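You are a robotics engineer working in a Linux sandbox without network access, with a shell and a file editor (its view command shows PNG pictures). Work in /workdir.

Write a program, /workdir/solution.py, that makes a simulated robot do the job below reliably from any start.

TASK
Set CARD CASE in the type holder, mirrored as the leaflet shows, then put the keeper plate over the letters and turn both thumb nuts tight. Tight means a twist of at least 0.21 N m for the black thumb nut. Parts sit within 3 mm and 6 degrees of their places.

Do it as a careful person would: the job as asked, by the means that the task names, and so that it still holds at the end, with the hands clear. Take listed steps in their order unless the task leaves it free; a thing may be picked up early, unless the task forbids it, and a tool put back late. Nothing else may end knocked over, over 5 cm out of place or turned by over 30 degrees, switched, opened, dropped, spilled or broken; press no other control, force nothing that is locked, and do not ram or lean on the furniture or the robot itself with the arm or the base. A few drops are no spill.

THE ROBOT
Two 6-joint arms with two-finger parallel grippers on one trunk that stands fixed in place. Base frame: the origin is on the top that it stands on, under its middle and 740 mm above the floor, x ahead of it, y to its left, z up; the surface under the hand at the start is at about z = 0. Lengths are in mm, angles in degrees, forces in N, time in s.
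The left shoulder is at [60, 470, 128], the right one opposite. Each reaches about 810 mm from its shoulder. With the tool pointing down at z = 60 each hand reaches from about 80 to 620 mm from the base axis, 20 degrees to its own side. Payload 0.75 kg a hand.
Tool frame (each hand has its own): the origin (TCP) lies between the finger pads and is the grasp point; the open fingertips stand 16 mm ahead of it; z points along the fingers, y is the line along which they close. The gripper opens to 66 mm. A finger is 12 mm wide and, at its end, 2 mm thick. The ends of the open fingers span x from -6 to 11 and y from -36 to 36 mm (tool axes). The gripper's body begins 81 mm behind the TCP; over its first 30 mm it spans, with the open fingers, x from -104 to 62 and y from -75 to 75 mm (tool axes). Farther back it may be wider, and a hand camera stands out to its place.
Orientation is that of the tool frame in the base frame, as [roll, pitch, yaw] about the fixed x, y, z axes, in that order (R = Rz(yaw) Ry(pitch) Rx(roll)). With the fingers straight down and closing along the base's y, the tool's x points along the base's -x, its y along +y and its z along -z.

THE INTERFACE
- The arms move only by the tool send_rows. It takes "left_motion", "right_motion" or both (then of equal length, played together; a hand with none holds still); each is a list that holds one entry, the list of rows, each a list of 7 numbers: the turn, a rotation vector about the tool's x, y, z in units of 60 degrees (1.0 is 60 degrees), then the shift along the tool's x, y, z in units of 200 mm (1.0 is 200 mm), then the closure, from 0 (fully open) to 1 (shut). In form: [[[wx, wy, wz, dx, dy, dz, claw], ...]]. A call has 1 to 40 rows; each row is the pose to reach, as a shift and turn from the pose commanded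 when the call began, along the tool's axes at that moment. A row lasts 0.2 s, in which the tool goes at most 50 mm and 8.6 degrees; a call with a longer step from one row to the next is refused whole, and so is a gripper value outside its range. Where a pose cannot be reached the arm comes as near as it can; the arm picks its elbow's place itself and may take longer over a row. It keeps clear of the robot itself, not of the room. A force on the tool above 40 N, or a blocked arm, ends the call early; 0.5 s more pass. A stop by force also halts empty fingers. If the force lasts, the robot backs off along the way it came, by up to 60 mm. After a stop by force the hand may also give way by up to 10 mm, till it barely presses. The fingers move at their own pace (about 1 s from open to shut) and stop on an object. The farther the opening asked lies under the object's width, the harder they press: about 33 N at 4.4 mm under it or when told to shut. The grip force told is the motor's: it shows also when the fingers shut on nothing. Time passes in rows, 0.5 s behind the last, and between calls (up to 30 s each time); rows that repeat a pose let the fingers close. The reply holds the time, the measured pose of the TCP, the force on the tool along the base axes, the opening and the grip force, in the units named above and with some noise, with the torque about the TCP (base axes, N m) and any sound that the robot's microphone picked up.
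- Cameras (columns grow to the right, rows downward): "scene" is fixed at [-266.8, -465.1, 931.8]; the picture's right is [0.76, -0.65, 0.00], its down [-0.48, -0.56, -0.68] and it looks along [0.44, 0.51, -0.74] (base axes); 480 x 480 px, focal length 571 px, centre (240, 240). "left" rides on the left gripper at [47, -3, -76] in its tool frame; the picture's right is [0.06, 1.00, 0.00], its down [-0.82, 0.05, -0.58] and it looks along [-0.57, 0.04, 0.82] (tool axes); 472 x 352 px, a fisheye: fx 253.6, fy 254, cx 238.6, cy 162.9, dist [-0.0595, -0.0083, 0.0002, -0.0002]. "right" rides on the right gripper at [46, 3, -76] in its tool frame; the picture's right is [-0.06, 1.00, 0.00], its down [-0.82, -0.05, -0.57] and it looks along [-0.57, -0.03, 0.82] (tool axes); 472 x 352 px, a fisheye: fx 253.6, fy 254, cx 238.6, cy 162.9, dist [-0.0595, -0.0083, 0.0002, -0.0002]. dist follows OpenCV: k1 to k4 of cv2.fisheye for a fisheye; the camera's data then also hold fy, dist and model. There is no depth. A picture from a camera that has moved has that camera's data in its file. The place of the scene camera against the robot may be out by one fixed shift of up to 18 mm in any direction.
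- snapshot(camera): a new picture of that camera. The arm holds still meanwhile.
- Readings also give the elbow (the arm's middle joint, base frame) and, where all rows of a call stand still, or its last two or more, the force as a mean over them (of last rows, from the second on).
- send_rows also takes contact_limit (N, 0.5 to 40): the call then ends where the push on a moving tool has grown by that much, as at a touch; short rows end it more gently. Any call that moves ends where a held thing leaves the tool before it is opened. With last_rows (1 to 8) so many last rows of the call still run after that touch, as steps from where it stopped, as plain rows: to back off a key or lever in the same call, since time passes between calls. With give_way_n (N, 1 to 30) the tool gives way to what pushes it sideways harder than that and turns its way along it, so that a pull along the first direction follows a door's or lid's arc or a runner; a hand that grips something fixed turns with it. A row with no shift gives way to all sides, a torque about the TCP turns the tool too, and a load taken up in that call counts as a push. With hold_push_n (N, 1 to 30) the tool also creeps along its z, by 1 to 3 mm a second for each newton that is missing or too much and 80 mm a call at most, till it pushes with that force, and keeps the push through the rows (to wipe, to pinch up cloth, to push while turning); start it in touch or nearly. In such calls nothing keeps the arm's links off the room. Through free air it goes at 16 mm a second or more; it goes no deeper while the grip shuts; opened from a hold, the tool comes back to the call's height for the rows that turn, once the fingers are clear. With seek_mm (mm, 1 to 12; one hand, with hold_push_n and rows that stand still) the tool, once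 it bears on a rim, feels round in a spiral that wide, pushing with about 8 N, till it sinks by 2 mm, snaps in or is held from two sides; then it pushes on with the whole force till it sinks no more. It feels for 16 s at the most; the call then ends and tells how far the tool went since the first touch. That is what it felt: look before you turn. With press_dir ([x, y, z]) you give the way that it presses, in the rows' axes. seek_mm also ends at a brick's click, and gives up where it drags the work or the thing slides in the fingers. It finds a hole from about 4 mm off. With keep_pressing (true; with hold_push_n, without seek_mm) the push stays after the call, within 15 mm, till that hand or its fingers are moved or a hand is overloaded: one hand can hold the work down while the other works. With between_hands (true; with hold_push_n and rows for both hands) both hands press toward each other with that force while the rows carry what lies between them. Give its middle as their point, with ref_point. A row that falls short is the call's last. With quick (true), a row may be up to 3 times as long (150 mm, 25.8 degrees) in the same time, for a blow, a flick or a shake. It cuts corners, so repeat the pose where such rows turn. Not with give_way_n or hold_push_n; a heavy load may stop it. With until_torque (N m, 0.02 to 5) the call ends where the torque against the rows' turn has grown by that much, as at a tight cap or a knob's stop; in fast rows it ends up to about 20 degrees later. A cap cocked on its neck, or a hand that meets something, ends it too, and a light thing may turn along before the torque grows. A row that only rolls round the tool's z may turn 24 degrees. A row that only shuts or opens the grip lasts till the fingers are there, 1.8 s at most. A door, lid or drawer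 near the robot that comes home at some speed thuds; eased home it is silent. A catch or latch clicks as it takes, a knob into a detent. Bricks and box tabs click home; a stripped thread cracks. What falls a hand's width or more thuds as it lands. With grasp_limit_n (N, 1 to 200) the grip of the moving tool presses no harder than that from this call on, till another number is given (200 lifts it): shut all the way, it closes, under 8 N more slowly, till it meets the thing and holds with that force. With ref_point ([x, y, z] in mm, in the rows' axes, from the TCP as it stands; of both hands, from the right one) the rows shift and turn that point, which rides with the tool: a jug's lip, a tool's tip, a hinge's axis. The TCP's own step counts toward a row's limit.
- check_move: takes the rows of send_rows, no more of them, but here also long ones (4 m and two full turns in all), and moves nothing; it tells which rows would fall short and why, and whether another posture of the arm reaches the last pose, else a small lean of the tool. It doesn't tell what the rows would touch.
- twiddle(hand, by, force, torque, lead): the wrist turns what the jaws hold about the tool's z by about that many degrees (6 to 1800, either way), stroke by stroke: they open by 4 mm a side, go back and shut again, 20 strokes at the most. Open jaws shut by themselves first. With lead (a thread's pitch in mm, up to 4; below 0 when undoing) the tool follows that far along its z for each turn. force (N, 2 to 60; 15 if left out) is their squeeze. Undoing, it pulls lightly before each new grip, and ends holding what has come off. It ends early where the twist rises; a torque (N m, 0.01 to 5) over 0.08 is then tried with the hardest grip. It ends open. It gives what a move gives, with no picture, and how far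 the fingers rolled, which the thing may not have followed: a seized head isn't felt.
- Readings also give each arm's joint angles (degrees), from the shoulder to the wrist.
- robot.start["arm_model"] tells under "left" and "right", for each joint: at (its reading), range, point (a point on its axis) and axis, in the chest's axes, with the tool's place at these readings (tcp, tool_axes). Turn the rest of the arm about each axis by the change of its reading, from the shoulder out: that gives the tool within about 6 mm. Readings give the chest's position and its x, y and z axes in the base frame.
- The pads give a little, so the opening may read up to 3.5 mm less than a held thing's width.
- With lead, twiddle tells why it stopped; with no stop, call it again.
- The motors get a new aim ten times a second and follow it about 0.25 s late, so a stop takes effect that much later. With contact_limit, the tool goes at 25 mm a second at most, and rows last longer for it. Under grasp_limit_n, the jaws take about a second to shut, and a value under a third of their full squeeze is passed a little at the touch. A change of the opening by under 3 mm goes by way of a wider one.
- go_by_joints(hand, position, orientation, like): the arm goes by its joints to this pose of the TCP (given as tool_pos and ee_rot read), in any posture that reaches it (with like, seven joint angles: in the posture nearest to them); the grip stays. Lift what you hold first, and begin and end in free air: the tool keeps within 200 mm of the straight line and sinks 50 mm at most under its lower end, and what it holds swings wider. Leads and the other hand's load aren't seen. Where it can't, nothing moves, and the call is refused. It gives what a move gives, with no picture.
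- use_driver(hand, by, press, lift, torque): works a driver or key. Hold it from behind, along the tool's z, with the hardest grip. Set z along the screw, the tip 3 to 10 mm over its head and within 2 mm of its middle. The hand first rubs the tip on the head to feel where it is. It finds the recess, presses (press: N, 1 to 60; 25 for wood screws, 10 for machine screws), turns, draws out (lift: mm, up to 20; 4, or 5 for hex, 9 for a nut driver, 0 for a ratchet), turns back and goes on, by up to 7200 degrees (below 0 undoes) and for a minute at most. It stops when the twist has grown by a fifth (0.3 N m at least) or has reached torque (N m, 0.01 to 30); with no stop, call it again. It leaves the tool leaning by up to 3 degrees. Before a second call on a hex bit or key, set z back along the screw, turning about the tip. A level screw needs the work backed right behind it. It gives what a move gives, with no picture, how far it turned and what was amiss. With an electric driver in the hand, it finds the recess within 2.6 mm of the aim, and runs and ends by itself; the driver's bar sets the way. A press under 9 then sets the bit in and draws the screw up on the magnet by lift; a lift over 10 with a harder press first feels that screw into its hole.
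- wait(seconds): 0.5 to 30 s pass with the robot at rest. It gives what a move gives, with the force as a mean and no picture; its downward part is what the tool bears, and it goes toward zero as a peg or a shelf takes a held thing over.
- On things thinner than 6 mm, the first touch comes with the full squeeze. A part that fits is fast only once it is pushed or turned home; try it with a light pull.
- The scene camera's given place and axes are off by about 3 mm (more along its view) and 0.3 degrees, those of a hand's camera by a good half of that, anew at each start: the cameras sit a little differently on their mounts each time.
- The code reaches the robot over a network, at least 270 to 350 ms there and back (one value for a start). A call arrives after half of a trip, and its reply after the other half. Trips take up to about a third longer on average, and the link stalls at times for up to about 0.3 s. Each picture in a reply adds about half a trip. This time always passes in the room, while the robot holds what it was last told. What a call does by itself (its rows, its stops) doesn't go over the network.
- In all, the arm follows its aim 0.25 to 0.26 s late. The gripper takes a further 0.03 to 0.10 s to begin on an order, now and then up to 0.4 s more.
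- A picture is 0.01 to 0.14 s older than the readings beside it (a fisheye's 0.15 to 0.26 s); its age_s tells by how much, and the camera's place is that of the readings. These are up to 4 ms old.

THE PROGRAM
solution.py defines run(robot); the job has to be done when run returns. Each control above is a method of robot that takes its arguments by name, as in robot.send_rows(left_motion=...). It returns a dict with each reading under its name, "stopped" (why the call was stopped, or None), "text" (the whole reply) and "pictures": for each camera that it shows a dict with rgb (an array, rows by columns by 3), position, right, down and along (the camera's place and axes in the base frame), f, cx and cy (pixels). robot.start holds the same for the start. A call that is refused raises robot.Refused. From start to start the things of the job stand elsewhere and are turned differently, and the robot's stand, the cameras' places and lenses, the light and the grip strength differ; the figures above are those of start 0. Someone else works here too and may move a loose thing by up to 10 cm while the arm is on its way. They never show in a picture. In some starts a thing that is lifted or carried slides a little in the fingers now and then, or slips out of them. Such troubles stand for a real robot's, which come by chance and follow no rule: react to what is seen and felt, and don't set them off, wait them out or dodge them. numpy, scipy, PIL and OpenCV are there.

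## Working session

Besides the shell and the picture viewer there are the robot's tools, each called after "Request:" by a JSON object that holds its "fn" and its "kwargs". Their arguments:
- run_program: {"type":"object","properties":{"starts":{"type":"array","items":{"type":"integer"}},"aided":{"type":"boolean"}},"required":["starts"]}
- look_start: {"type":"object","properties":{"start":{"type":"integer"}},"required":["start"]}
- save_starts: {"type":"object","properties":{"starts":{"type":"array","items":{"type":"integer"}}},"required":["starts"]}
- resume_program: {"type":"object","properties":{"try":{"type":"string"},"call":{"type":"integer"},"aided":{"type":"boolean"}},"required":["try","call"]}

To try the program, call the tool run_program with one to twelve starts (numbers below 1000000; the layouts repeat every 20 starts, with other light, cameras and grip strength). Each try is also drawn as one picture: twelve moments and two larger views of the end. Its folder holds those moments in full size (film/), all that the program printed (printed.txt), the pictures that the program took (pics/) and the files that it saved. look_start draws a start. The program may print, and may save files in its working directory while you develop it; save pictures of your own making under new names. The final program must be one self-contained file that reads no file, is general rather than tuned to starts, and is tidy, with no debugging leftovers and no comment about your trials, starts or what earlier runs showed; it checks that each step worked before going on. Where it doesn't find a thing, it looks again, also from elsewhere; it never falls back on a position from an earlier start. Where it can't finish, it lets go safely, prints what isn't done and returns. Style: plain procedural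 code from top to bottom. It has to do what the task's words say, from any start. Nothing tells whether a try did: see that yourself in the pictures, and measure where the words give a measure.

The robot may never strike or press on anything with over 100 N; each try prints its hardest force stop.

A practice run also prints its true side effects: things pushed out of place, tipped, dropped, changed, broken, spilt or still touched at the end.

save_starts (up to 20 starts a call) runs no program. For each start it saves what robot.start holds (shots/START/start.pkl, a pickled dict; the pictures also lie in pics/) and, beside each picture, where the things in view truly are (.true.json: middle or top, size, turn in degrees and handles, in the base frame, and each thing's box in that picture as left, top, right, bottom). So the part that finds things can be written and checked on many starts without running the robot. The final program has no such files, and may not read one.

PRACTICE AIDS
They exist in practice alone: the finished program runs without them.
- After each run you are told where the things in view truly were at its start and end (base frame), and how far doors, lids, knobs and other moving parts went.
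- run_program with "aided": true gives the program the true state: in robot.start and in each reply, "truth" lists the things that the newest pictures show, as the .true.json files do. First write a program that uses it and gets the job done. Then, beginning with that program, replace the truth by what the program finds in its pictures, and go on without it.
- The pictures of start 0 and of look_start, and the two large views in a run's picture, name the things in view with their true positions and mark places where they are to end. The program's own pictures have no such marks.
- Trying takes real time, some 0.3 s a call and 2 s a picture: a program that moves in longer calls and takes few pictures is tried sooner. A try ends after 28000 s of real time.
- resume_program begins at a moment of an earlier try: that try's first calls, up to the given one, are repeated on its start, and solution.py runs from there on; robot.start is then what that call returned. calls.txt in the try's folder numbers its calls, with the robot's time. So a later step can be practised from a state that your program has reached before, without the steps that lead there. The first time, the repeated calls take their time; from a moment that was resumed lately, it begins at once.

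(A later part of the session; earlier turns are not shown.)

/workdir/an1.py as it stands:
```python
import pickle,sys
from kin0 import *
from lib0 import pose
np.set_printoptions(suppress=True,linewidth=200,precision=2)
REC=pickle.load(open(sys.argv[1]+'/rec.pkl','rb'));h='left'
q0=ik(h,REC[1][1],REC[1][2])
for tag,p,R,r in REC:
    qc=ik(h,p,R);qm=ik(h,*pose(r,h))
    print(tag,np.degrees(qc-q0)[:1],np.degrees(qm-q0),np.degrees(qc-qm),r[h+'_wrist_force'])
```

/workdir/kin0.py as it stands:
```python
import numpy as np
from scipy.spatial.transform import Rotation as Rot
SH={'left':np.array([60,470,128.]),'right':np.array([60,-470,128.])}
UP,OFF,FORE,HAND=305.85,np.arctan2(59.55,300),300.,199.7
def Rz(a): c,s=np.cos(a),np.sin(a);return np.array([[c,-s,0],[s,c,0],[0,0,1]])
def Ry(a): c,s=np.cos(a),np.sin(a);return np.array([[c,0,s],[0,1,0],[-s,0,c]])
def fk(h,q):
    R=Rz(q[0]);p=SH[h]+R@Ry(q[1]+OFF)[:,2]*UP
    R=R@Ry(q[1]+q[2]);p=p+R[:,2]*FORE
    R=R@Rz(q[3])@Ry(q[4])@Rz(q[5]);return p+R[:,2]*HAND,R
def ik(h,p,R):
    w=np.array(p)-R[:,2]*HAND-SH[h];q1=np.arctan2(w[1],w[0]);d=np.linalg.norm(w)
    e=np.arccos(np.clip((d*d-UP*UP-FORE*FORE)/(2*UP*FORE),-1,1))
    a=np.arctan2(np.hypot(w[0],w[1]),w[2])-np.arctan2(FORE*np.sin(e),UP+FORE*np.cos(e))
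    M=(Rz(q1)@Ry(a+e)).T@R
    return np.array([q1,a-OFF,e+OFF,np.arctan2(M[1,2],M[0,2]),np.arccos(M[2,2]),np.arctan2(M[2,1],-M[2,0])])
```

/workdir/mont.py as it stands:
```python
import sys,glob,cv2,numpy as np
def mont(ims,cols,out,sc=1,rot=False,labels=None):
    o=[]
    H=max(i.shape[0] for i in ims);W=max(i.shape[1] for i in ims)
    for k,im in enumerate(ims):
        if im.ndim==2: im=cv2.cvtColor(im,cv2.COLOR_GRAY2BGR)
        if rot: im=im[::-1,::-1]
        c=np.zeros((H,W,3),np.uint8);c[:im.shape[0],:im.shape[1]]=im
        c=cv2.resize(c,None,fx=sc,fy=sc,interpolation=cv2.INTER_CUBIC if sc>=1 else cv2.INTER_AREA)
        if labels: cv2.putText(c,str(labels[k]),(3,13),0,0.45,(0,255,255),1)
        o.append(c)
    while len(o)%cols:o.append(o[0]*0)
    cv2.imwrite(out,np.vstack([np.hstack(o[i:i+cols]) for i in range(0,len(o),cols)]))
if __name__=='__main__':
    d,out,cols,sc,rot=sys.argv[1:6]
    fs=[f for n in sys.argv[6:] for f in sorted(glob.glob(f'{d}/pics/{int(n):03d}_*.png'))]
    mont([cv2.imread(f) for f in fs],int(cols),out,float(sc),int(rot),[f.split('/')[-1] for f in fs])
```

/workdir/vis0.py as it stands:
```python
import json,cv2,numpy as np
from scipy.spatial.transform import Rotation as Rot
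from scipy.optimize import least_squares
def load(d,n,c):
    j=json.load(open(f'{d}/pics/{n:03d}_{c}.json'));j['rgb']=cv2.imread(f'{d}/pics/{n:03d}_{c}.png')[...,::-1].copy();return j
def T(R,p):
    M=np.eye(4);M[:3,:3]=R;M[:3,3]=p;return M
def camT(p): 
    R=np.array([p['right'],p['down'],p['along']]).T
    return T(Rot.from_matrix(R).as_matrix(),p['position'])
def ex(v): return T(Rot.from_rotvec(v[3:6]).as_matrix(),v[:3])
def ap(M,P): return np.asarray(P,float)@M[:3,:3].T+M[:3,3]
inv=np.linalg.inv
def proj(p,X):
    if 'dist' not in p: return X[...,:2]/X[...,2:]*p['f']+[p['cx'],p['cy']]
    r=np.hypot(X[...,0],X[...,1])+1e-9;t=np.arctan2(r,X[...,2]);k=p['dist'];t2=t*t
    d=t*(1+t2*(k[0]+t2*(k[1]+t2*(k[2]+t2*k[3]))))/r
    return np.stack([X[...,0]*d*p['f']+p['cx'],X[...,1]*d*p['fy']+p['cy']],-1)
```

```bash
cd /workdir; python3 an1.py runs/004_start0 | cut -c1-120| sed -n '1,52p'
```

```text
a [0.] [ 0.13 -3.11 -5.18  0.66  8.99 -0.73] [-0.13  0.18 -0.68 -0.66 -0.19  0.73] [-2.0, 6.1, -2.0]
a [0.] [ 0.13 -0.02 -0.77  0.69  0.51 -0.73] [-0.13  0.02  0.77 -0.69 -0.51  0.73] [0.4, -1.2, 2.3]
hold [0.] [ 0.13  0.03 -0.73  0.69  0.41 -0.63] [-0.13 -0.03  0.73 -0.69 -0.41  0.63] [0.2, -1.3, 1.3]
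hold [0.] [ 0.09  0.06 -0.71  0.73  0.45 -0.68] [-0.09 -0.06  0.71 -0.73 -0.45  0.68] [0.6, -0.4, 1.6]
hold [0.] [ 0.09  0.06 -0.64  0.73  0.39 -0.69] [-0.09 -0.06  0.64 -0.73 -0.39  0.69] [-0.2, -0.9, 1.8]
sweep [0.15] [ 0.08  0.07 -0.53  0.87  0.54 -0.54] [ 0.07  0.03  0.35 -0.62 -0.29  0.91] [-1.4, 2.3, 1.5]
sweep [0.3] [ 0.11  0.19 -0.57  1.    0.94  0.24] [ 0.19  0.01  0.19 -0.5  -0.44  0.51] [-2.1, 2.7, 0.5]
sweep [0.45] [ 0.1   0.27 -0.61  1.39  0.95  0.6 ] [ 0.35  0.03  0.04 -0.64 -0.2   0.53] [-1.5, 1.9, 0.2]
sweep [0.6] [ 0.27  0.37 -0.63  1.48  1.26  0.83] [ 0.33  0.03 -0.12 -0.48 -0.26  0.67] [-2.2, 4.2, -1.0]
sweep [0.75] [ 0.47  0.56 -0.77  1.78  1.3   1.42] [ 0.28 -0.06 -0.16 -0.53 -0.05  0.45] [-1.4, 1.6, 0.4]
sweep [0.9] [ 0.49  0.5  -0.69  2.07  1.36  1.44] [ 0.41  0.1  -0.43 -0.57  0.14  0.81] [-2.0, 3.1, 0.6]
sweep [1.05] [ 0.6   0.58 -0.81  2.37  1.69  1.96] [ 0.45  0.12 -0.51 -0.62  0.06  0.67] [-2.6, 4.6, -0.3]
sweep [1.2] [ 0.79  0.72 -0.94  2.62  1.9   2.16] [ 0.41  0.08 -0.56 -0.62  0.1   0.84] [-2.3, 5.7, -2.0]
sweep [1.05] [ 0.8   0.82 -1.11  2.76  2.22  2.23] [ 0.25 -0.12 -0.21 -1.01 -0.47  0.39] [-2.9, 5.8, -0.5]
sweep [0.9] [ 0.83  0.85 -1.13  2.28  1.78  2.21] [ 0.07 -0.25  0.01 -0.78 -0.28  0.04] [-1.6, 2.4, -0.2]
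sweep [0.75] [ 0.81  0.85 -1.14  1.89  1.75  2.13] [-0.06 -0.35  0.2  -0.64 -0.5  -0.26] [-0.8, 0.3, 0.7]
sweep [0.6] [ 0.82  0.81 -1.12  1.88  1.35  1.54] [-0.22 -0.41  0.37 -0.88 -0.35 -0.04] [2.0, -3.6, 0.7]
sweep [0.45] [ 0.82  0.85 -0.93  1.54  0.94  1.25] [-0.37 -0.55  0.37 -0.79 -0.19 -0.12] [1.7, -4.2, 1.3]
sweep [0.3] [ 0.6   0.86 -0.9   1.53  0.91  0.94] [-0.3  -0.66  0.53 -1.03 -0.41 -0.19] [2.2, -3.0, 0.6]
sweep [0.15] [ 0.5   0.83 -0.57  1.14  0.57  0.57] [-0.35 -0.73  0.38 -0.89 -0.32 -0.19] [2.3, -3.6, 0.3]
sweep [0.] [ 0.36  0.85 -0.63  0.79  0.65  0.06] [-0.36 -0.85  0.63 -0.79 -0.65 -0.06] [1.8, -1.5, 1.4]
sweep [-0.15] [ 0.27  0.8  -0.41  0.67 -0.01 -0.09] [-0.42 -0.9   0.6  -0.92 -0.24 -0.29] [2.9, -4.5, -0.3]
sweep [-0.3] [ 0.25  0.84 -0.29  0.22 -0.1  -0.44] [-0.55 -1.04  0.67 -0.72 -0.4  -0.31] [3.2, -4.1, -0.5]
sweep [-0.45] [ 0.12  0.77  0.09  0.09 -0.68 -1.01] [-0.57 -1.07  0.47 -0.84 -0.07 -0.11] [3.3, -5.2, 0.4]
sweep [-0.6] [-0.17  0.74  0.15  0.09 -0.71 -1.31] [-0.43 -1.14  0.6  -1.09 -0.29 -0.19] [3.0, -5.8, -0.8]
sweep [-0.75] [-0.46  0.65  0.54  0.04 -1.1  -2.07] [-0.29 -1.15  0.4  -1.29 -0.15  0.2 ] [3.7, -4.9, 0.0]
sweep [-0.9] [-0.55  0.35  1.07 -0.57 -1.63 -2.01] [-0.35 -0.95  0.06 -0.93  0.13 -0.24] [2.8, -6.1, -0.5]
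sweep [-1.05] [-0.59  0.34  1.13 -0.67 -1.65 -2.52] [-0.46 -1.04  0.18 -1.08 -0.1  -0.11] [2.6, -4.5, -1.2]
sweep [-1.2] [-0.96  0.3   1.18 -0.79 -1.96 -3.23] [-0.24 -1.1   0.32 -1.21 -0.04  0.23] [3.2, -5.1, -0.9]
sweep [-1.05] [-0.99  0.3   1.11 -1.12 -1.54 -2.84] [-0.06 -1.    0.21 -0.63 -0.21  0.21] [1.1, -1.6, -1.3]
sweep [-0.9] [-0.99  0.27  1.13 -0.98 -1.47 -2.79] [ 0.09 -0.87 -0.   -0.52 -0.03  0.54] [0.5, -1.3, -1.2]
sweep [-0.75] [-1.01  0.25  1.2  -0.75 -1.28 -2.41] [ 0.26 -0.75 -0.26 -0.5   0.03  0.53] [-0.3, -0.6, -2.1]
sweep [-0.6] [-0.81  0.21  1.15 -0.58 -0.81 -1.77] [ 0.21 -0.61 -0.4  -0.42 -0.19  0.27] [-1.3, 2.2, -1.6]
sweep [-0.45] [-0.78  0.25  0.92 -0.15 -0.47 -1.73] [ 0.33 -0.55 -0.36 -0.6  -0.28  0.6 ] [-1.7, 3.7, -2.4]
sweep [-0.3] [-0.66  0.26  0.79  0.16 -0.45 -1.22] [ 0.36 -0.46 -0.41 -0.66 -0.05  0.47] [-2.3, 1.5, -1.3]
sweep [-0.15] [-0.57  0.26  0.71  0.35 -0.23 -1.2 ] [ 0.42 -0.36 -0.52 -0.6  -0.02  0.83] [-1.6, 4.4, -0.9]
sweep [0.] [-0.33  0.24  0.61  0.5  -0.07 -0.52] [ 0.33 -0.24 -0.61 -0.5   0.07  0.52] [-2.2, 4.9, -1.5]
sweep [0.15] [-0.11  0.19  0.54  0.55  0.14 -0.22] [ 0.26 -0.09 -0.73 -0.3   0.11  0.6 ] [-2.2, 4.7, -1.7]
sweep [0.3] [-0.08  0.32  0.25  1.27  0.54  0.14] [ 0.38 -0.12 -0.62 -0.77 -0.04  0.61] [-1.7, 4.6, -1.1]
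sweep [0.45] [ 0.14  0.27 -0.04  1.32  0.97  0.35] [ 0.31  0.03 -0.52 -0.57 -0.22  0.78] [-3.2, 5.1, -2.1]
sweep [0.6] [ 0.26  0.34 -0.18  1.43  0.98  1.03] [ 0.34  0.06 -0.57 -0.43  0.02  0.47] [-1.2, 3.1, -0.5]
sweep [0.75] [ 0.37  0.49 -0.52  1.81  1.44  1.01] [ 0.38  0.01 -0.42 -0.56 -0.19  0.86] [-2.6, 6.3, -0.9]
sweep [0.9] [ 0.51  0.52 -0.52  1.83  1.39  1.74] [ 0.39  0.08 -0.6  -0.33  0.11  0.51] [-2.7, 5.2, -0.3]
sweep [1.05] [ 0.63  0.76 -0.79  2.17  1.81  1.75] [ 0.42 -0.06 -0.53 -0.42 -0.06  0.88] [-3.3, 5.2, -1.0]
sweep [1.2] [ 0.74  0.76 -0.94  2.72  2.02  2.38] [ 0.46  0.04 -0.56 -0.72 -0.02  0.62] [-2.9, 3.4, -1.4]
hold [1.2] [ 0.76  0.79 -1.1   2.72  2.15  2.4 ] [ 0.44  0.01 -0.4  -0.72 -0.15  0.6 ] [-2.9, 3.8, -0.2]
hold [1.2] [ 0.79  0.83 -1.19  2.72  2.2   2.43] [ 0.41 -0.03 -0.31 -0.72 -0.2   0.57] [-2.5, 3.3, -0.4]
hold [1.2] [ 0.82  0.82 -1.19  2.67  2.12  2.48] [ 0.38 -0.02 -0.31 -0.67 -0.12  0.52] [-1.9, 2.8, 0.7]
step [0.] [ 0.3   0.81 -0.55  0.94  0.44  0.04] [-0.3  -0.81  0.55 -0.94 -0.44 -0.04] [3.2, -4.7, 0.5]
hold [0.] [ 0.18  0.8  -0.43  0.94  0.33 -0.08] [-0.18 -0.8   0.43 -0.94 -0.33  0.08] [3.5, -4.0, 0.7]
step [1.2] [ 0.48  0.79 -0.81  2.62  1.93  2.05] [ 0.72  0.01 -0.69 -0.62  0.07  0.95] [-3.6, 3.4, -1.7]
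hold [1.2] [ 0.54  0.82 -0.87  2.76  1.99  2.15] [ 0.66 -0.02 -0.63 -0.76  0.01  0.85] [-3.1, 4.5, -0.9]
```

```bash
cd /workdir; cat > lib1.py <<'E'
import time, pickle
S = {}
LOG = []
def pose(r, h):
    return np.array(r[h + '_tool_pos'], float), Rot.from_euler('xyz', r[h + '_ee_rot'], degrees=True).as_matrix()
def down(yaw, tilt=0.0, roll=0.0):
    c, s = np.cos(np.radians(yaw)), np.sin(np.radians(yaw))
    R = np.array([[c, s, 0], [s, -c, 0], [0, 0, -1.0]])
    return R @ Rot.from_euler('yx', [tilt, roll], degrees=True).as_matrix()
def init(robot):
    S['r'] = robot.start
    for h in ('left', 'right'):
        S[h] = [pose(robot.start, h)[0]+[3,0,3], down(180), 0]
def ok(h,p,R):
    q=np.degrees(ik(h,p,R))
    return 25<q[2]<165 and abs(q[3])<90 and 15<q[4]<122 and abs(q[5])<170 and -80<q[1]<67
def move(robot, h, p, R, claw=None, step=30.0, hold=0, **kw):
    p0, R0, c0 = S[h]
    claw = c0 if claw is None else claw
    p = np.array(p, float)
    if not ok(h,p,R):
        print('unreachable',p,np.degrees(ik(h,p,R)).round());return None
    q0,q1=ik(h,p0,R0),ik(h,p,R)
    n=1
    while True:
        Rs=[R0]+[fk(h,q0+(q1-q0)*(i+1)/n)[1] for i in range(n)]
        if np.linalg.norm(p-p0)/n<=step and max(Rot.from_matrix(a.T@b).magnitude() for a,b in zip(Rs,Rs[1:]))<np.radians(8.4):break
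        n+=1
    way=[(p0+(p-p0)*(i+1)/n,Rs[i+1]) for i in range(n)]+[(p,R)]*hold
    while way:
        part,way=way[:40],way[40:]
        rows=[list(Rot.from_matrix(R0.T@b).as_rotvec(degrees=True)/60)+list(R0.T@(a-p0)/200)+[claw] for a,b in part]
        r = robot.send_rows(**{h + '_motion': [rows]}, **kw)
        p0,R0=part[-1]
    S[h] = [p, R, claw]
    S['r'] = r
    if r['stopped']: print(r['stopped'])
    return r
def snap(robot, c, tag=''):
    r = robot.snapshot(camera=c)
    LOG.append((tag, c, r, S['r'], list(S[c]) if c in S else None))
    return r
def dump():
    pickle.dump(LOG, open('log.pkl', 'wb'))
E
cat kin0.py lib1.py > solution.py; cat >> solution.py <<'E'
def run(robot):
    init(robot)
    rng=np.random.default_rng(1)
    n=[t for t in robot.start['truth'] if t['name']=='brass letter n block' or t['name']=='brass letter p block'][0]
    H=np.array(n['centre'])-([81,235,13] if ' n ' in n['name'] else [-14,-225,13])
    move(robot,'right',[250,-400,220],down(200))
    for h,y0 in (('left',90),('right',270)):
        move(robot,h,[250,220 if h=='left' else -220,170],down(y0))
        k=0
        for i in range(2000):
            yaw=y0+rng.uniform(-170,170) if k%2 else y0+rng.uniform(-20,20)
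            R=down(yaw,rng.uniform(-25,35),rng.uniform(-15,15))
            z=rng.uniform(75,150)
            v=R@[-0.35,0,0.94]
            c=R@[47,0,-76]
            p=H+[0,0,18]-v*(z+c[2]-18)/-v[2]-c+[*rng.uniform(-15,15,2),0]
            if not ok(h,p,R) or np.hypot(*p[:2])<190 or p[0]>H[0]+60: continue
            move(robot,h,p,R,hold=2);snap(robot,h,'holder')
            k+=1
            if k==24:break
        move(robot,h,[250,220 if h=='left' else -220,170],down(y0))
        move(robot,h,[250,400 if h=='left' else -400,220],down(180))
    snap(robot,'scene')
    dump()
E
```

```text
(no output)
```

Request:
{"fn": "run_program", "kwargs": {"starts": [15,7,3], "aided": true}}

```text
start 15: the program ran to its end; ended at 71 s after 44 calls; force stops 0; side effects: none; picture: runs/005_start15/film.png
truly, at the start (base frame, mm): brass letter c block middle [202.0, 280.0, 13.0], turned 131.0 degrees; brass letter a block middle [50.0, 124.0, 13.0], turned -96.0 degrees; brass letter r block middle [152.0, -179.0, 13.0], turned -92.0 degrees; brass letter d block middle [81.0, -177.0, 13.0], turned 137.0 degrees; brass letter c block middle [232.0, 12.0, 13.0], turned -117.0 degrees; brass letter a block middle [18.0, -77.0, 13.0], turned -21.0 degrees; brass letter s block middle [84.0, 189.0, 13.0], turned -70.0 degrees; brass letter e block middle [280.0, 23.0, 13.0], turned 20.0 degrees; blue keeper plate middle [208.0, -280.0, 18.0], turned 2.0 degrees; black thumb nut middle [161.0, 153.0, 8.0], turned -103.0 degrees; black thumb nut middle [262.0, -152.0, 8.0], turned -16.0 degrees; leaflet middle [426.0, -49.0, 133.0], turned -89.0 degrees; plate rest middle [208.0, -280.0, 7.0], turned -89.0 degrees; brass letter n block middle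 [210.0, 235.0, 13.0], turned -94.0 degrees; brass letter p block middle [115.0, -225.0, 13.0], turned -85.0 degrees
truly, at the end (base frame, mm): brass letter c block middle [202.0, 280.0, 13.0], turned 131.0 degrees; brass letter a block middle [50.0, 124.0, 13.0], turned -96.0 degrees; brass letter r block middle [152.0, -179.0, 13.0], turned -92.0 degrees; brass letter d block middle [81.0, -177.0, 13.0], turned 137.0 degrees; brass letter c block middle [232.0, 12.0, 13.0], turned -117.0 degrees; brass letter a block middle [18.0, -77.0, 13.0], turned -21.0 degrees; brass letter s block middle [84.0, 189.0, 13.0], turned -70.0 degrees; brass letter e block middle [280.0, 23.0, 13.0], turned 20.0 degrees; blue keeper plate middle [208.0, -280.0, 18.0], turned 2.0 degrees; black thumb nut middle [161.0, 153.0, 8.0], turned -103.0 degrees; black thumb nut middle [262.0, -152.0, 8.0], turned -16.0 degrees; plate rest middle [208.0, -280.0, 7.0], turned -89.0 degrees; brass letter n block middle [210.0, 235.0, 13.0], turned -94.0 degrees; brass letter p block middle [115.0, -225.0, 13.0], turned -85.0 degrees; leaflet middle [426.0, -49.0, 133.0], turned -89.0 degrees

start 7: the program ran to its end; ended at 216 s after 104 calls; force stops 0; side effects: none; picture: runs/005_start7/film.png
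truly, at the start (base frame, mm): brass letter c block middle [183.0, 190.0, 13.0], turned 101.0 degrees; brass letter a block middle [279.0, 231.0, 13.0], turned 153.0 degrees; brass letter r block middle [162.0, 259.0, 13.0], turned 59.0 degrees; brass letter d block middle [117.0, 51.0, 13.0], turned 170.0 degrees; brass letter c block middle [275.0, -132.0, 13.0], turned -154.0 degrees; brass letter a block middle [170.0, -174.0, 13.0], turned 76.0 degrees; brass letter s block middle [75.0, 93.0, 13.0], turned 28.0 degrees; brass letter e block middle [234.0, 296.0, 13.0], turned -171.0 degrees; blue keeper plate middle [134.0, -296.0, 18.0], turned 33.0 degrees; black thumb nut middle [181.0, -101.0, 8.0], turned 112.0 degrees; black thumb nut middle [339.0, 82.0, 8.0], turned 145.0 degrees; leaflet middle [504.0, 62.0, 133.0], turned -95.0 degrees; brass letter n block middle [310.0, 285.0, 13.0], turned -94.0 degrees; brass letter p block middle [215.0, -175.0, 13.0], turned -85.0 degrees; plate rest middle [134.0, -296.0, 7.0], turned -58.0 degrees
truly, at the end (base frame, mm): brass letter c block middle [183.0, 190.0, 13.0], turned 101.0 degrees; brass letter a block middle [279.0, 231.0, 13.0], turned 153.0 degrees; brass letter r block middle [162.0, 259.0, 13.0], turned 59.0 degrees; brass letter d block middle [117.0, 51.0, 13.0], turned 170.0 degrees; brass letter c block middle [275.0, -132.0, 13.0], turned -154.0 degrees; brass letter a block middle [170.0, -174.0, 13.0], turned 76.0 degrees; brass letter s block middle [75.0, 93.0, 13.0], turned 28.0 degrees; brass letter e block middle [234.0, 296.0, 13.0], turned -171.0 degrees; blue keeper plate middle [134.0, -296.0, 18.0], turned 33.0 degrees; black thumb nut middle [181.0, -101.0, 8.0],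 turned 112.0 degrees; black thumb nut middle [339.0, 82.0, 8.0], turned 145.0 degrees; brass letter n block middle [310.0, 285.0, 13.0], turned -94.0 degrees; plate rest middle [134.0, -296.0, 7.0], turned -58.0 degrees; brass letter p block middle [215.0, -175.0, 13.0], turned -85.0 degrees; leaflet middle [504.0, 62.0, 133.0], turned -95.0 degrees

start 3: the program ran to its end; ended at 242 s after 104 calls; force stops 0; side effects: none; picture: runs/005_start3/film.png
truly, at the start (base frame, mm): brass letter c block middle [444.0, 260.0, 13.0], turned -84.0 degrees; brass letter a block middle [308.0, -103.0, 13.0], turned 90.0 degrees; brass letter r block middle [395.0, -67.0, 13.0], turned 152.0 degrees; brass letter d block middle [426.0, 50.0, 13.0], turned -171.0 degrees; brass letter c block middle [217.0, -241.0, 13.0], turned 67.0 degrees; brass letter a block middle [399.0, 125.0, 13.0], turned -97.0 degrees; brass letter s block middle [329.0, 370.0, 13.0], turned -102.0 degrees; brass letter e block middle [292.0, 285.0, 13.0], turned 27.0 degrees; blue keeper plate middle [446.0, -355.0, 18.0], turned -11.0 degrees; black thumb nut middle [509.0, 227.0, 8.0], turned 149.0 degrees; black thumb nut middle [115.0, -268.0, 8.0], turned -51.0 degrees; brass letter n block middle [410.0, 235.0, 13.0], turned -94.0 degrees; brass letter p block middle [315.0, -225.0, 13.0], turned -85.0 degrees; plate rest middle [446.0, -355.0, 7.0], turned -102.0 degrees; leaflet middle [651.0, 17.0, 133.0], turned -90.0 degrees
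truly, at the end (base frame, mm): brass letter c block middle [444.0, 260.0, 13.0], turned -84.0 degrees; brass letter a block middle [308.0, -103.0, 13.0], turned 90.0 degrees; brass letter r block middle [395.0, -67.0, 13.0], turned 152.0 degrees; brass letter d block middle [426.0, 50.0, 13.0], turned -171.0 degrees; brass letter c block middle [217.0, -241.0, 13.0], turned 67.0 degrees; brass letter a block middle [399.0, 125.0, 13.0], turned -97.0 degrees; blue keeper plate middle [446.0, -355.0, 18.0], turned -11.0 degrees; black thumb nut middle [509.0, 227.0, 8.0], turned 149.0 degrees; black thumb nut middle [115.0, -268.0, 8.0], turned -51.0 degrees; brass letter p block middle [315.0, -225.0, 13.0], turned -85.0 degrees; plate rest middle [446.0, -355.0, 7.0], turned -102.0 degrees
```

```bash
ls -la --time-style=full-iso /workdir/runs/*/log.pkl
```

```text
-rw-r--r-- 1 agent agent 11304986 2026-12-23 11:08:32.552659169 +0000 /workdir/runs/003_start0/log.pkl
-rw-r--r-- 1 agent agent 10015265 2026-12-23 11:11:31.572659169 +0000 /workdir/runs/004_start0/log.pkl
-rw-r--r-- 1 agent agent  9799303 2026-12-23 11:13:17.860659169 +0000 /workdir/runs/005_start15/log.pkl
-rw-r--r-- 1 agent agent 24967285 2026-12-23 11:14:43.512659169 +0000 /workdir/runs/005_start3/log.pkl
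-rw-r--r-- 1 agent agent 24968670 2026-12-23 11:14:36.952659169 +0000 /workdir/runs/005_start7/log.pkl
```

```bash
cd /workdir; python3 - <<'E'
import pickle,cv2
from mont import mont
ims=[]
for s in (15,7,3):
    L=pickle.load(open(f'runs/005_start{s}/log.pkl','rb'))
    L=[l for l in L if l[1]!='scene']
    ims+=[l[2]['pictures'][l[1]]['rgb'][...,::-1] for l in L[::len(L)//8][:8]]
mont(ims,4,'v/a.png',0.9,True)
E
```

```text
(no output)
```

View /workdir/v/a.png

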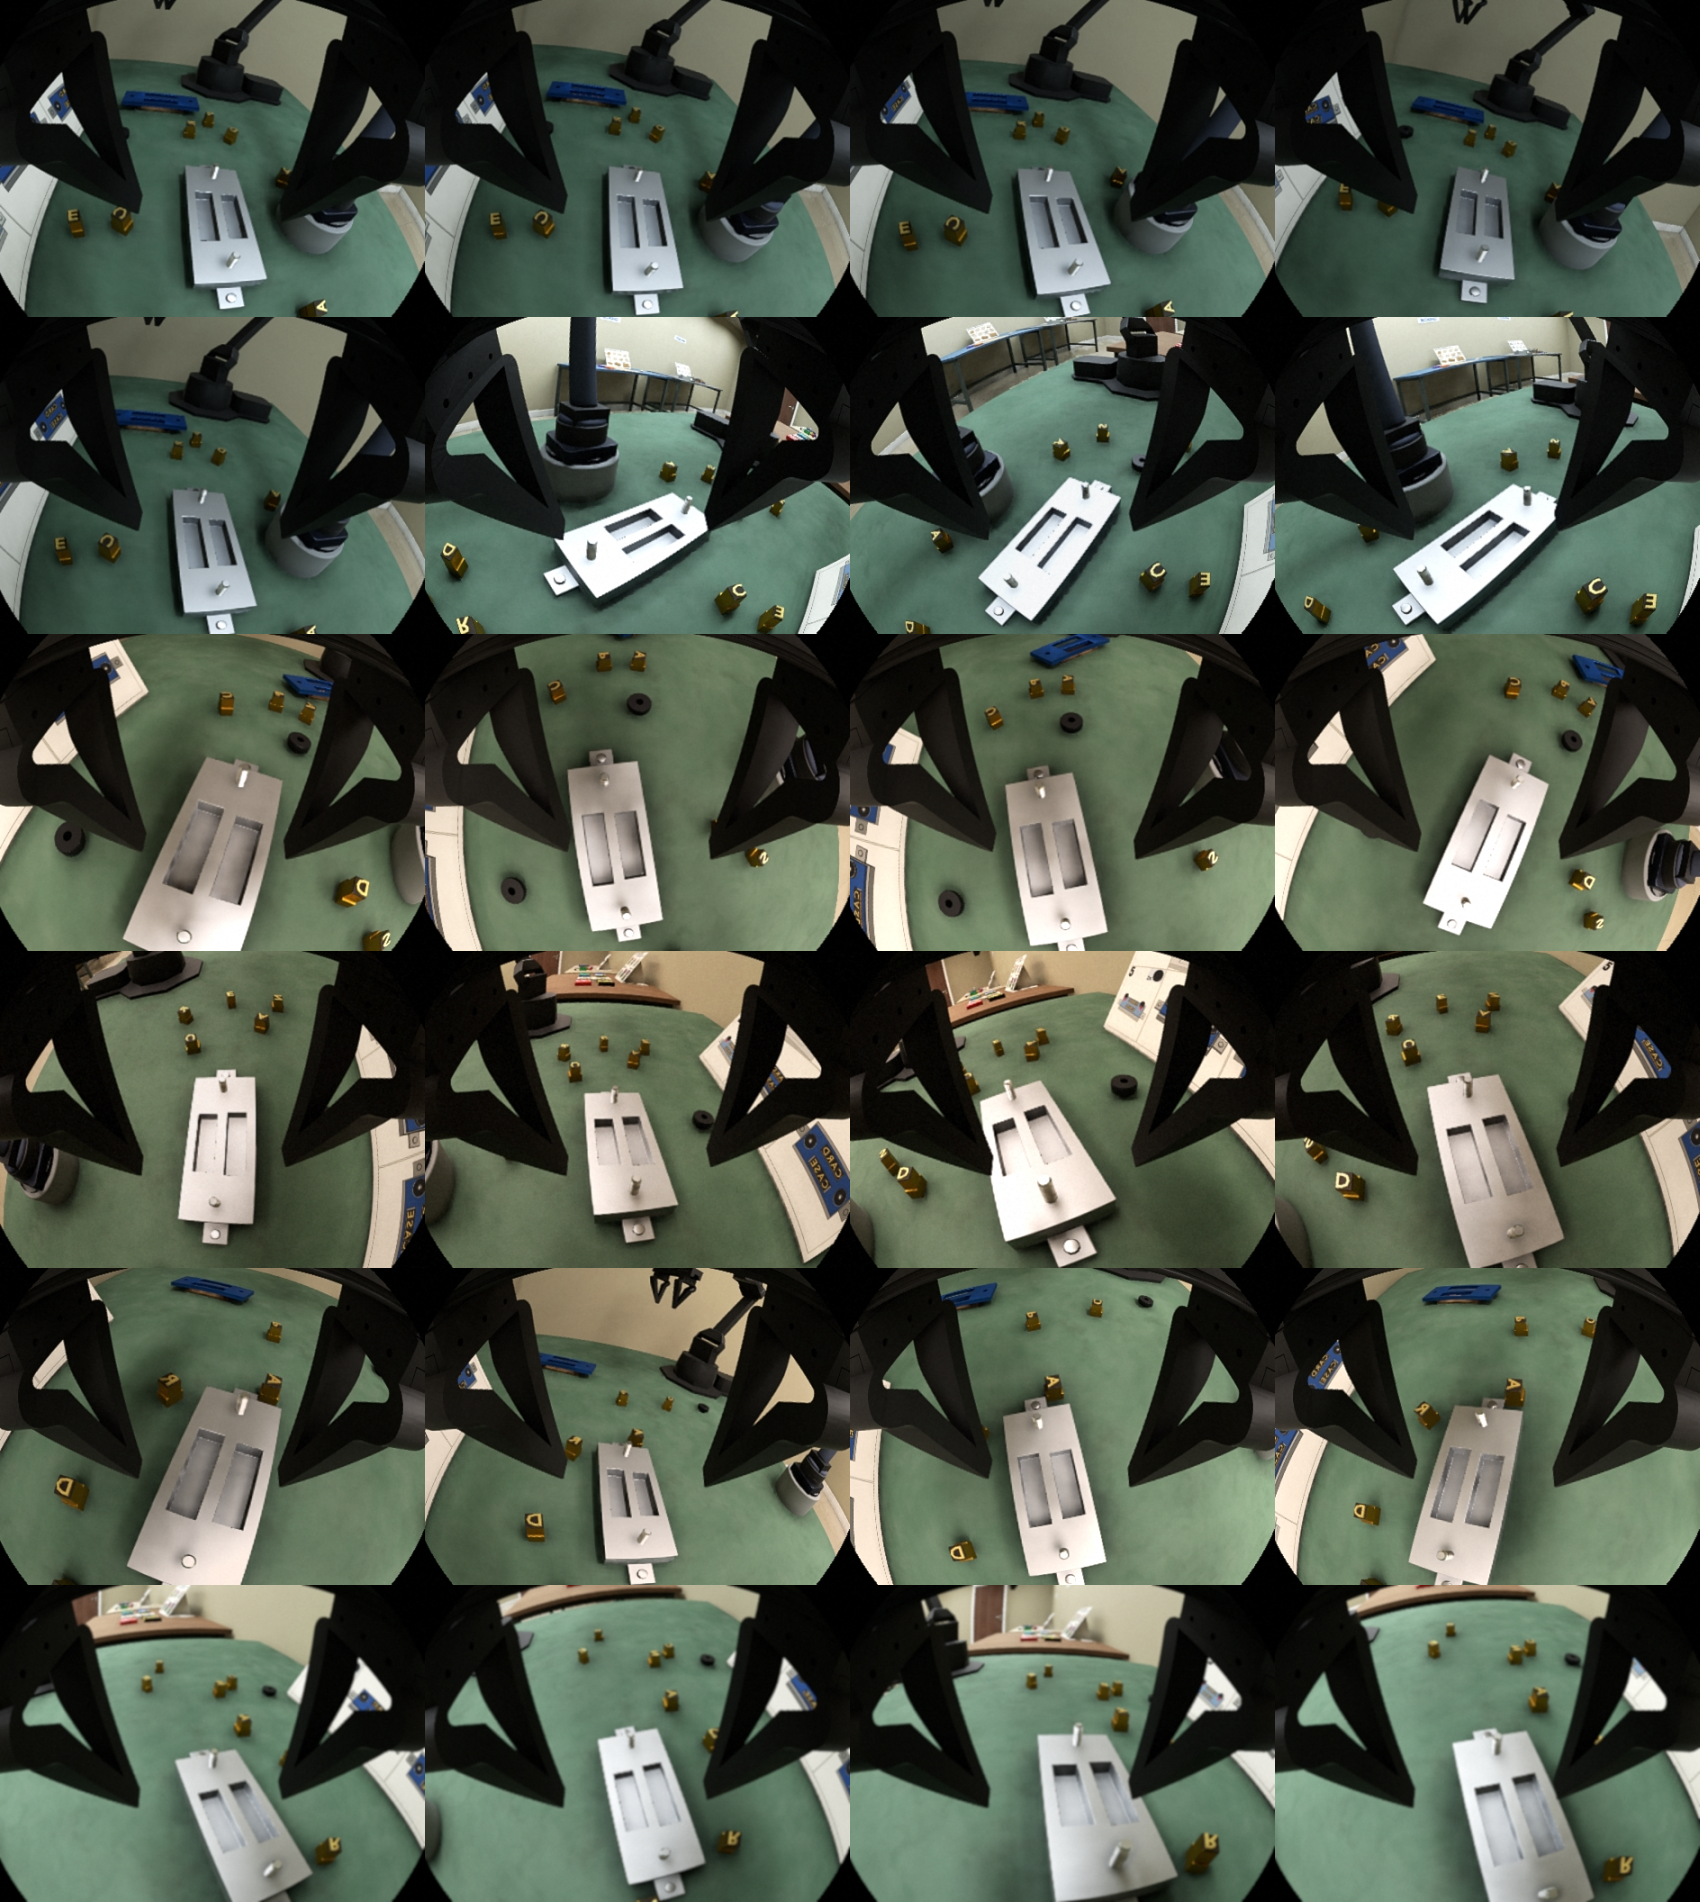

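```bash
cd /workdir; cat > vis1.py <<'E'
from vis0 import *
import pickle
from scipy import ndimage as ndi
def classes(p):
    if 'grey' in p: return p
    im=cv2.GaussianBlur(p['rgb'].astype(np.float32),(0,0),0.7)+4
    a=np.log(im[...,0]/im[...,1]);b=np.log(im[...,2]/im[...,1])
    m=(a+b<-0.3)&(a<-0.08)&(a>-0.8)&(b>-0.6)&(b<0.1)&(im[...,1]>30)
    a-=np.median(a[m]);b-=np.median(b[m]);v=im.max(-1)/np.median(im[...,1][m])
    p['a'],p['b'],p['v']=a,b,v
    p['grey']=(a>0.17)&(b>0.04)&(b<0.45)&(v>0.7)
    p['brass']=(a>0.18)&(a-b>0.42)&(v>0.18)
    p['blue']=(b>0.45)&(b-a>0.55)&(v>0.25)
    p['dark']=(v<0.6)&(a+b>0.28)&~p['brass']&~p['blue']
    p['lum']=p['rgb'].astype(np.float32).mean(-1)
    return p
def sample(im,uv):
    sh=uv.shape[:-1];uv=uv.reshape(sh[0],-1,2).astype(np.float32)
    o=cv2.remap(im,uv,None,cv2.INTER_LINEAR,borderMode=cv2.BORDER_CONSTANT)
    return o.reshape(sh+im.shape[2:])
def grid(half,step,z):
    x=np.arange(-half[0],half[0]+1e-6,step);y=np.arange(-half[1],half[1]+1e-6,step)
    X,Y=np.meshgrid(x,y);return np.stack([X,Y,X*0+z],-1)
def rect(x0,x1,y0,y1,z,sign=1,gap=2.):
    out=[]
    for a,b,n in (((x1,y0),(x1,y1),(1,0)),((x0,y0),(x0,y1),(-1,0)),((x0,y1),(x1,y1),(0,1)),((x0,y0),(x1,y0),(0,-1))):
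        L=np.hypot(b[0]-a[0],b[1]-a[1]);k={True:60,False:28}[L>100] if L>30 else 9
        for t in np.linspace(1.5/L,1-1.5/L,k): out.append([a[0]+(b[0]-a[0])*t,a[1]+(b[1]-a[1])*t,z,sign*n[0],sign*n[1],0])
    return np.array(out)
def holder_edges(g):
    W,L,H,sx,sw,l1,l2=g
    return np.vstack([rect(-W,W,-L,L,H),rect(sx-sw,sx+sw,-l1,l1,H,-1),rect(-sx-sw,-sx+sw,-l2,l2,H,-1)])
G=[34,78,18,15,10,32.7,30.5]
def find_edges(p,M,E,reach):
    uv=proj(p,ap(M,E[:,:3]));t=proj(p,ap(M,E[:,:3]+np.cross(E[:,3:],[0,0,1])*.1))-uv
    n=t[:,::-1]*[1,-1];n/=np.linalg.norm(n,axis=1)[:,None]
    n*=np.sign(((proj(p,ap(M,E[:,:3]+E[:,3:]*.1))-uv)*n).sum(1))[:,None]
    s=np.arange(-reach-2,reach+2.01,0.5)
    P=uv[:,None]+s[None,:,None]*n[:,None]
    pr=sample(p['lum'],P)
    g=-ndi.gaussian_filter1d(pr,1.5,axis=1,order=1)*2
    ins=sample(p['grey'].astype(np.float32),P-2.5*n[:,None])>.5
    pk=(g>np.roll(g,1,1))&(g>=np.roll(g,-1,1))&ins&(np.abs(s)<=reach)
    sc=np.where(pk,g*np.exp(-.5*(s/reach)**2),0);k=np.clip(sc.argmax(1),1,len(s)-2);i=np.arange(len(k))
    d=s[k]+.25*(g[i,k+1]-g[i,k-1])/np.maximum(2*g[i,k]-g[i,k-1]-g[i,k+1],1e-6)
    H,W=p['lum'].shape
    good=(sc[i,k]>5)&(uv[:,1]>reach+3)&(uv[:,1]<H-5)&(np.hypot(uv[:,0]-p['cx'],uv[:,1]-p['cy'])<230)
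    return uv+d[:,None]*n,n,good
def coarse(p,M):
    best=None
    for yaw in np.radians(np.arange(-8,9,2)):
        N=M@ex(np.array([0,0,0,0,0,yaw]));g=grid((90,135),1.5,18)
        uv=proj(p,ap(N,g));im=sample((p['grey']*1.0-(p['a']<.12)).astype(np.float32),uv)
        t=grid((45,90),1.5,0);t=np.where((abs(t[...,0])<34)&(abs(t[...,1])<78),1,-1).astype(np.float32)
        r=cv2.matchTemplate(im,t,cv2.TM_CCORR);_,v,_,l=cv2.minMaxLoc(r)
        if best is None or v>best[0]:best=(v,N@ex(np.array([l[0]*1.5-45,l[1]*1.5-45,0,0,0,0])))
    return best[1]
def fit(p,M0,E,reaches=(10,6,3,2)):
    x=np.zeros(6);sig=np.array([10,10,8,.06,.06,.06])
    for reach in reaches:
        q,n,good=find_edges(p,M0@ex(x),E,reach)
        f=lambda x:np.r_[((proj(p,ap(M0@ex(x),E[good,:3]))-q[good])*n[good]).sum(1),x/sig*.3]
        s=least_squares(f,x,loss='cauchy',f_scale=reach/5,x_scale=sig);x=s.x
    return M0@ex(x),q,n,good,s.fun[:-6]
def draw(p,M,E,good=None,sc=2):
    im=cv2.resize(p['rgb'][...,::-1],None,fx=sc,fy=sc,interpolation=cv2.INTER_CUBIC)
    for k,u in enumerate(proj(p,ap(M,E[:,:3]))):
        cv2.circle(im,tuple(np.round((u+.5)*sc-.5).astype(int).tolist()),1 if sc>2 else 0,(0,0,255) if good is None or good[k] else (255,0,0),-1)
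    return im
BASE={}
for s in range(20):
    for t in json.load(open(f'/workdir/shots/{s}/pics/000_scene.true.json'))['things']:
        if ' n ' in t['name']:BASE[s]=np.array(t['centre'])-[81,235,13]
        if ' p ' in t['name']:BASE[s]=np.array(t['centre'])-[-14,-225,13]
E
cat > an2.py <<'E'
from vis1 import *
from mont import mont
np.set_printoptions(suppress=True,linewidth=200,precision=2)
E=holder_edges(G);out=[];ims=[]
for d,s in (('005_start15',15),('005_start7',7),('005_start3',3),('004_start0',0)):
    L=pickle.load(open(f'runs/{d}/log.pkl','rb'))
    for i,l in enumerate(L):
        if l[1]=='scene':continue
        p=classes(l[2]['pictures'][l[1]]);C=camT(p)
        M=coarse(p,inv(C)@T(np.eye(3),BASE[s]))
        M,q,n,good,r=fit(p,M,E)
        X=C@M
        if i%6==0:print(s,i,l[1],good.sum(),'%.2f'%np.median(abs(r)),X[:3,3]-BASE[s],Rot.from_matrix(X[:3,:3]).as_rotvec(degrees=True))
        out.append(dict(s=s,i=i,h=l[1],p={k:v for k,v in p.items() if np.size(v)<10},M=M,q=q,n=n,good=good,r=r,rd=l[3],cmd=l[4] if len(l)>4 else None,d=d))
        if i%24==13:
            ims.append(draw(p,M,E,good));c=np.zeros_like(p['rgb']);c[p['grey']]=200;c[p['brass']]=(0,200,255);c[p['blue']]=(255,0,0);c[p['dark']]=(80,0,80);ims.append(cv2.resize(c,None,fx=2,fy=2))
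pickle.dump(out,open('hold.pkl','wb'));mont(ims[:10],4,'v/a.png',.5,True)
E
python3 an2.py
```

```text
15 0 left 319 0.12 [-2.04 -7.94  1.51] [-2.05  0.71 -1.18]
15 6 left 298 0.13 [ 0.35 -7.93  2.99] [-1.89  0.12 -0.86]
15 12 right 281 0.12 [ 1.71 -3.67  5.8 ] [-0.72  2.02 -2.81]
7 0 left 267 0.17 [ 3.27 -3.47 -5.22] [ 0.29 -2.95 -2.36]
7 6 left 290 0.17 [ 6.4  -3.32 -3.52] [ 0.47 -3.25 -1.45]
7 12 left 289 0.15 [ 7.1  -3.96 -3.33] [ 0.11 -3.16 -1.98]
7 18 left 119 0.11 [ 5.1  -2.21 -6.02] [ 1.15 -2.72 -1.27]
7 24 right 115 0.13 [ 2.31 26.06 -5.21] [  5.7  -24.18  -0.01]
7 30 right 271 0.18 [-9.46 18.7  11.04] [4.1  0.17 0.47]
7 36 right 119 0.10 [13.04 23.79  1.93] [  4.03 -28.82  -2.05]
7 42 right 259 0.21 [-8.4  20.01  1.31] [ 4.84 -0.08  1.12]
3 0 left 288 0.19 [ 1.92 -8.5  -6.77] [-0.3  -2.81 -1.56]
3 6 left 317 0.12 [  3.52  -6.35 -10.49] [ 0.37 -2.41 -0.66]
3 12 left 316 0.15 [  3.24 -10.41  -6.03] [-0.39 -2.99 -1.33]
3 18 left 311 0.19 [  3.57 -11.85  -4.27] [-0.64 -3.63 -2.01]
3 24 right 274 0.21 [ 2.58 -6.89 -3.68] [-1.07 -0.3  -1.62]
3 30 right 310 0.27 [ 1.77 -7.39 -1.68] [-1.49 -0.78 -1.47]
3 36 right 265 0.25 [ 1.76 -4.36 -3.93] [-0.88  0.52 -1.25]
3 42 right 254 0.17 [ 1.78 -6.76 -1.38] [-1.34 -0.53 -1.61]
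0 0 left 268 0.19 [10.92  3.54 -0.36] [ 1.58 -3.16 -0.7 ]
0 6 left 209 0.13 [11.29 -5.39 -0.58] [ 1.74 -5.21 -0.77]
0 12 left 205 0.15 [10.56 -6.21 -0.67] [ 1.69 -4.88 -0.89]
0 18 left 274 0.20 [11.18  3.54 -0.58] [ 1.64 -3.11 -0.68]
```

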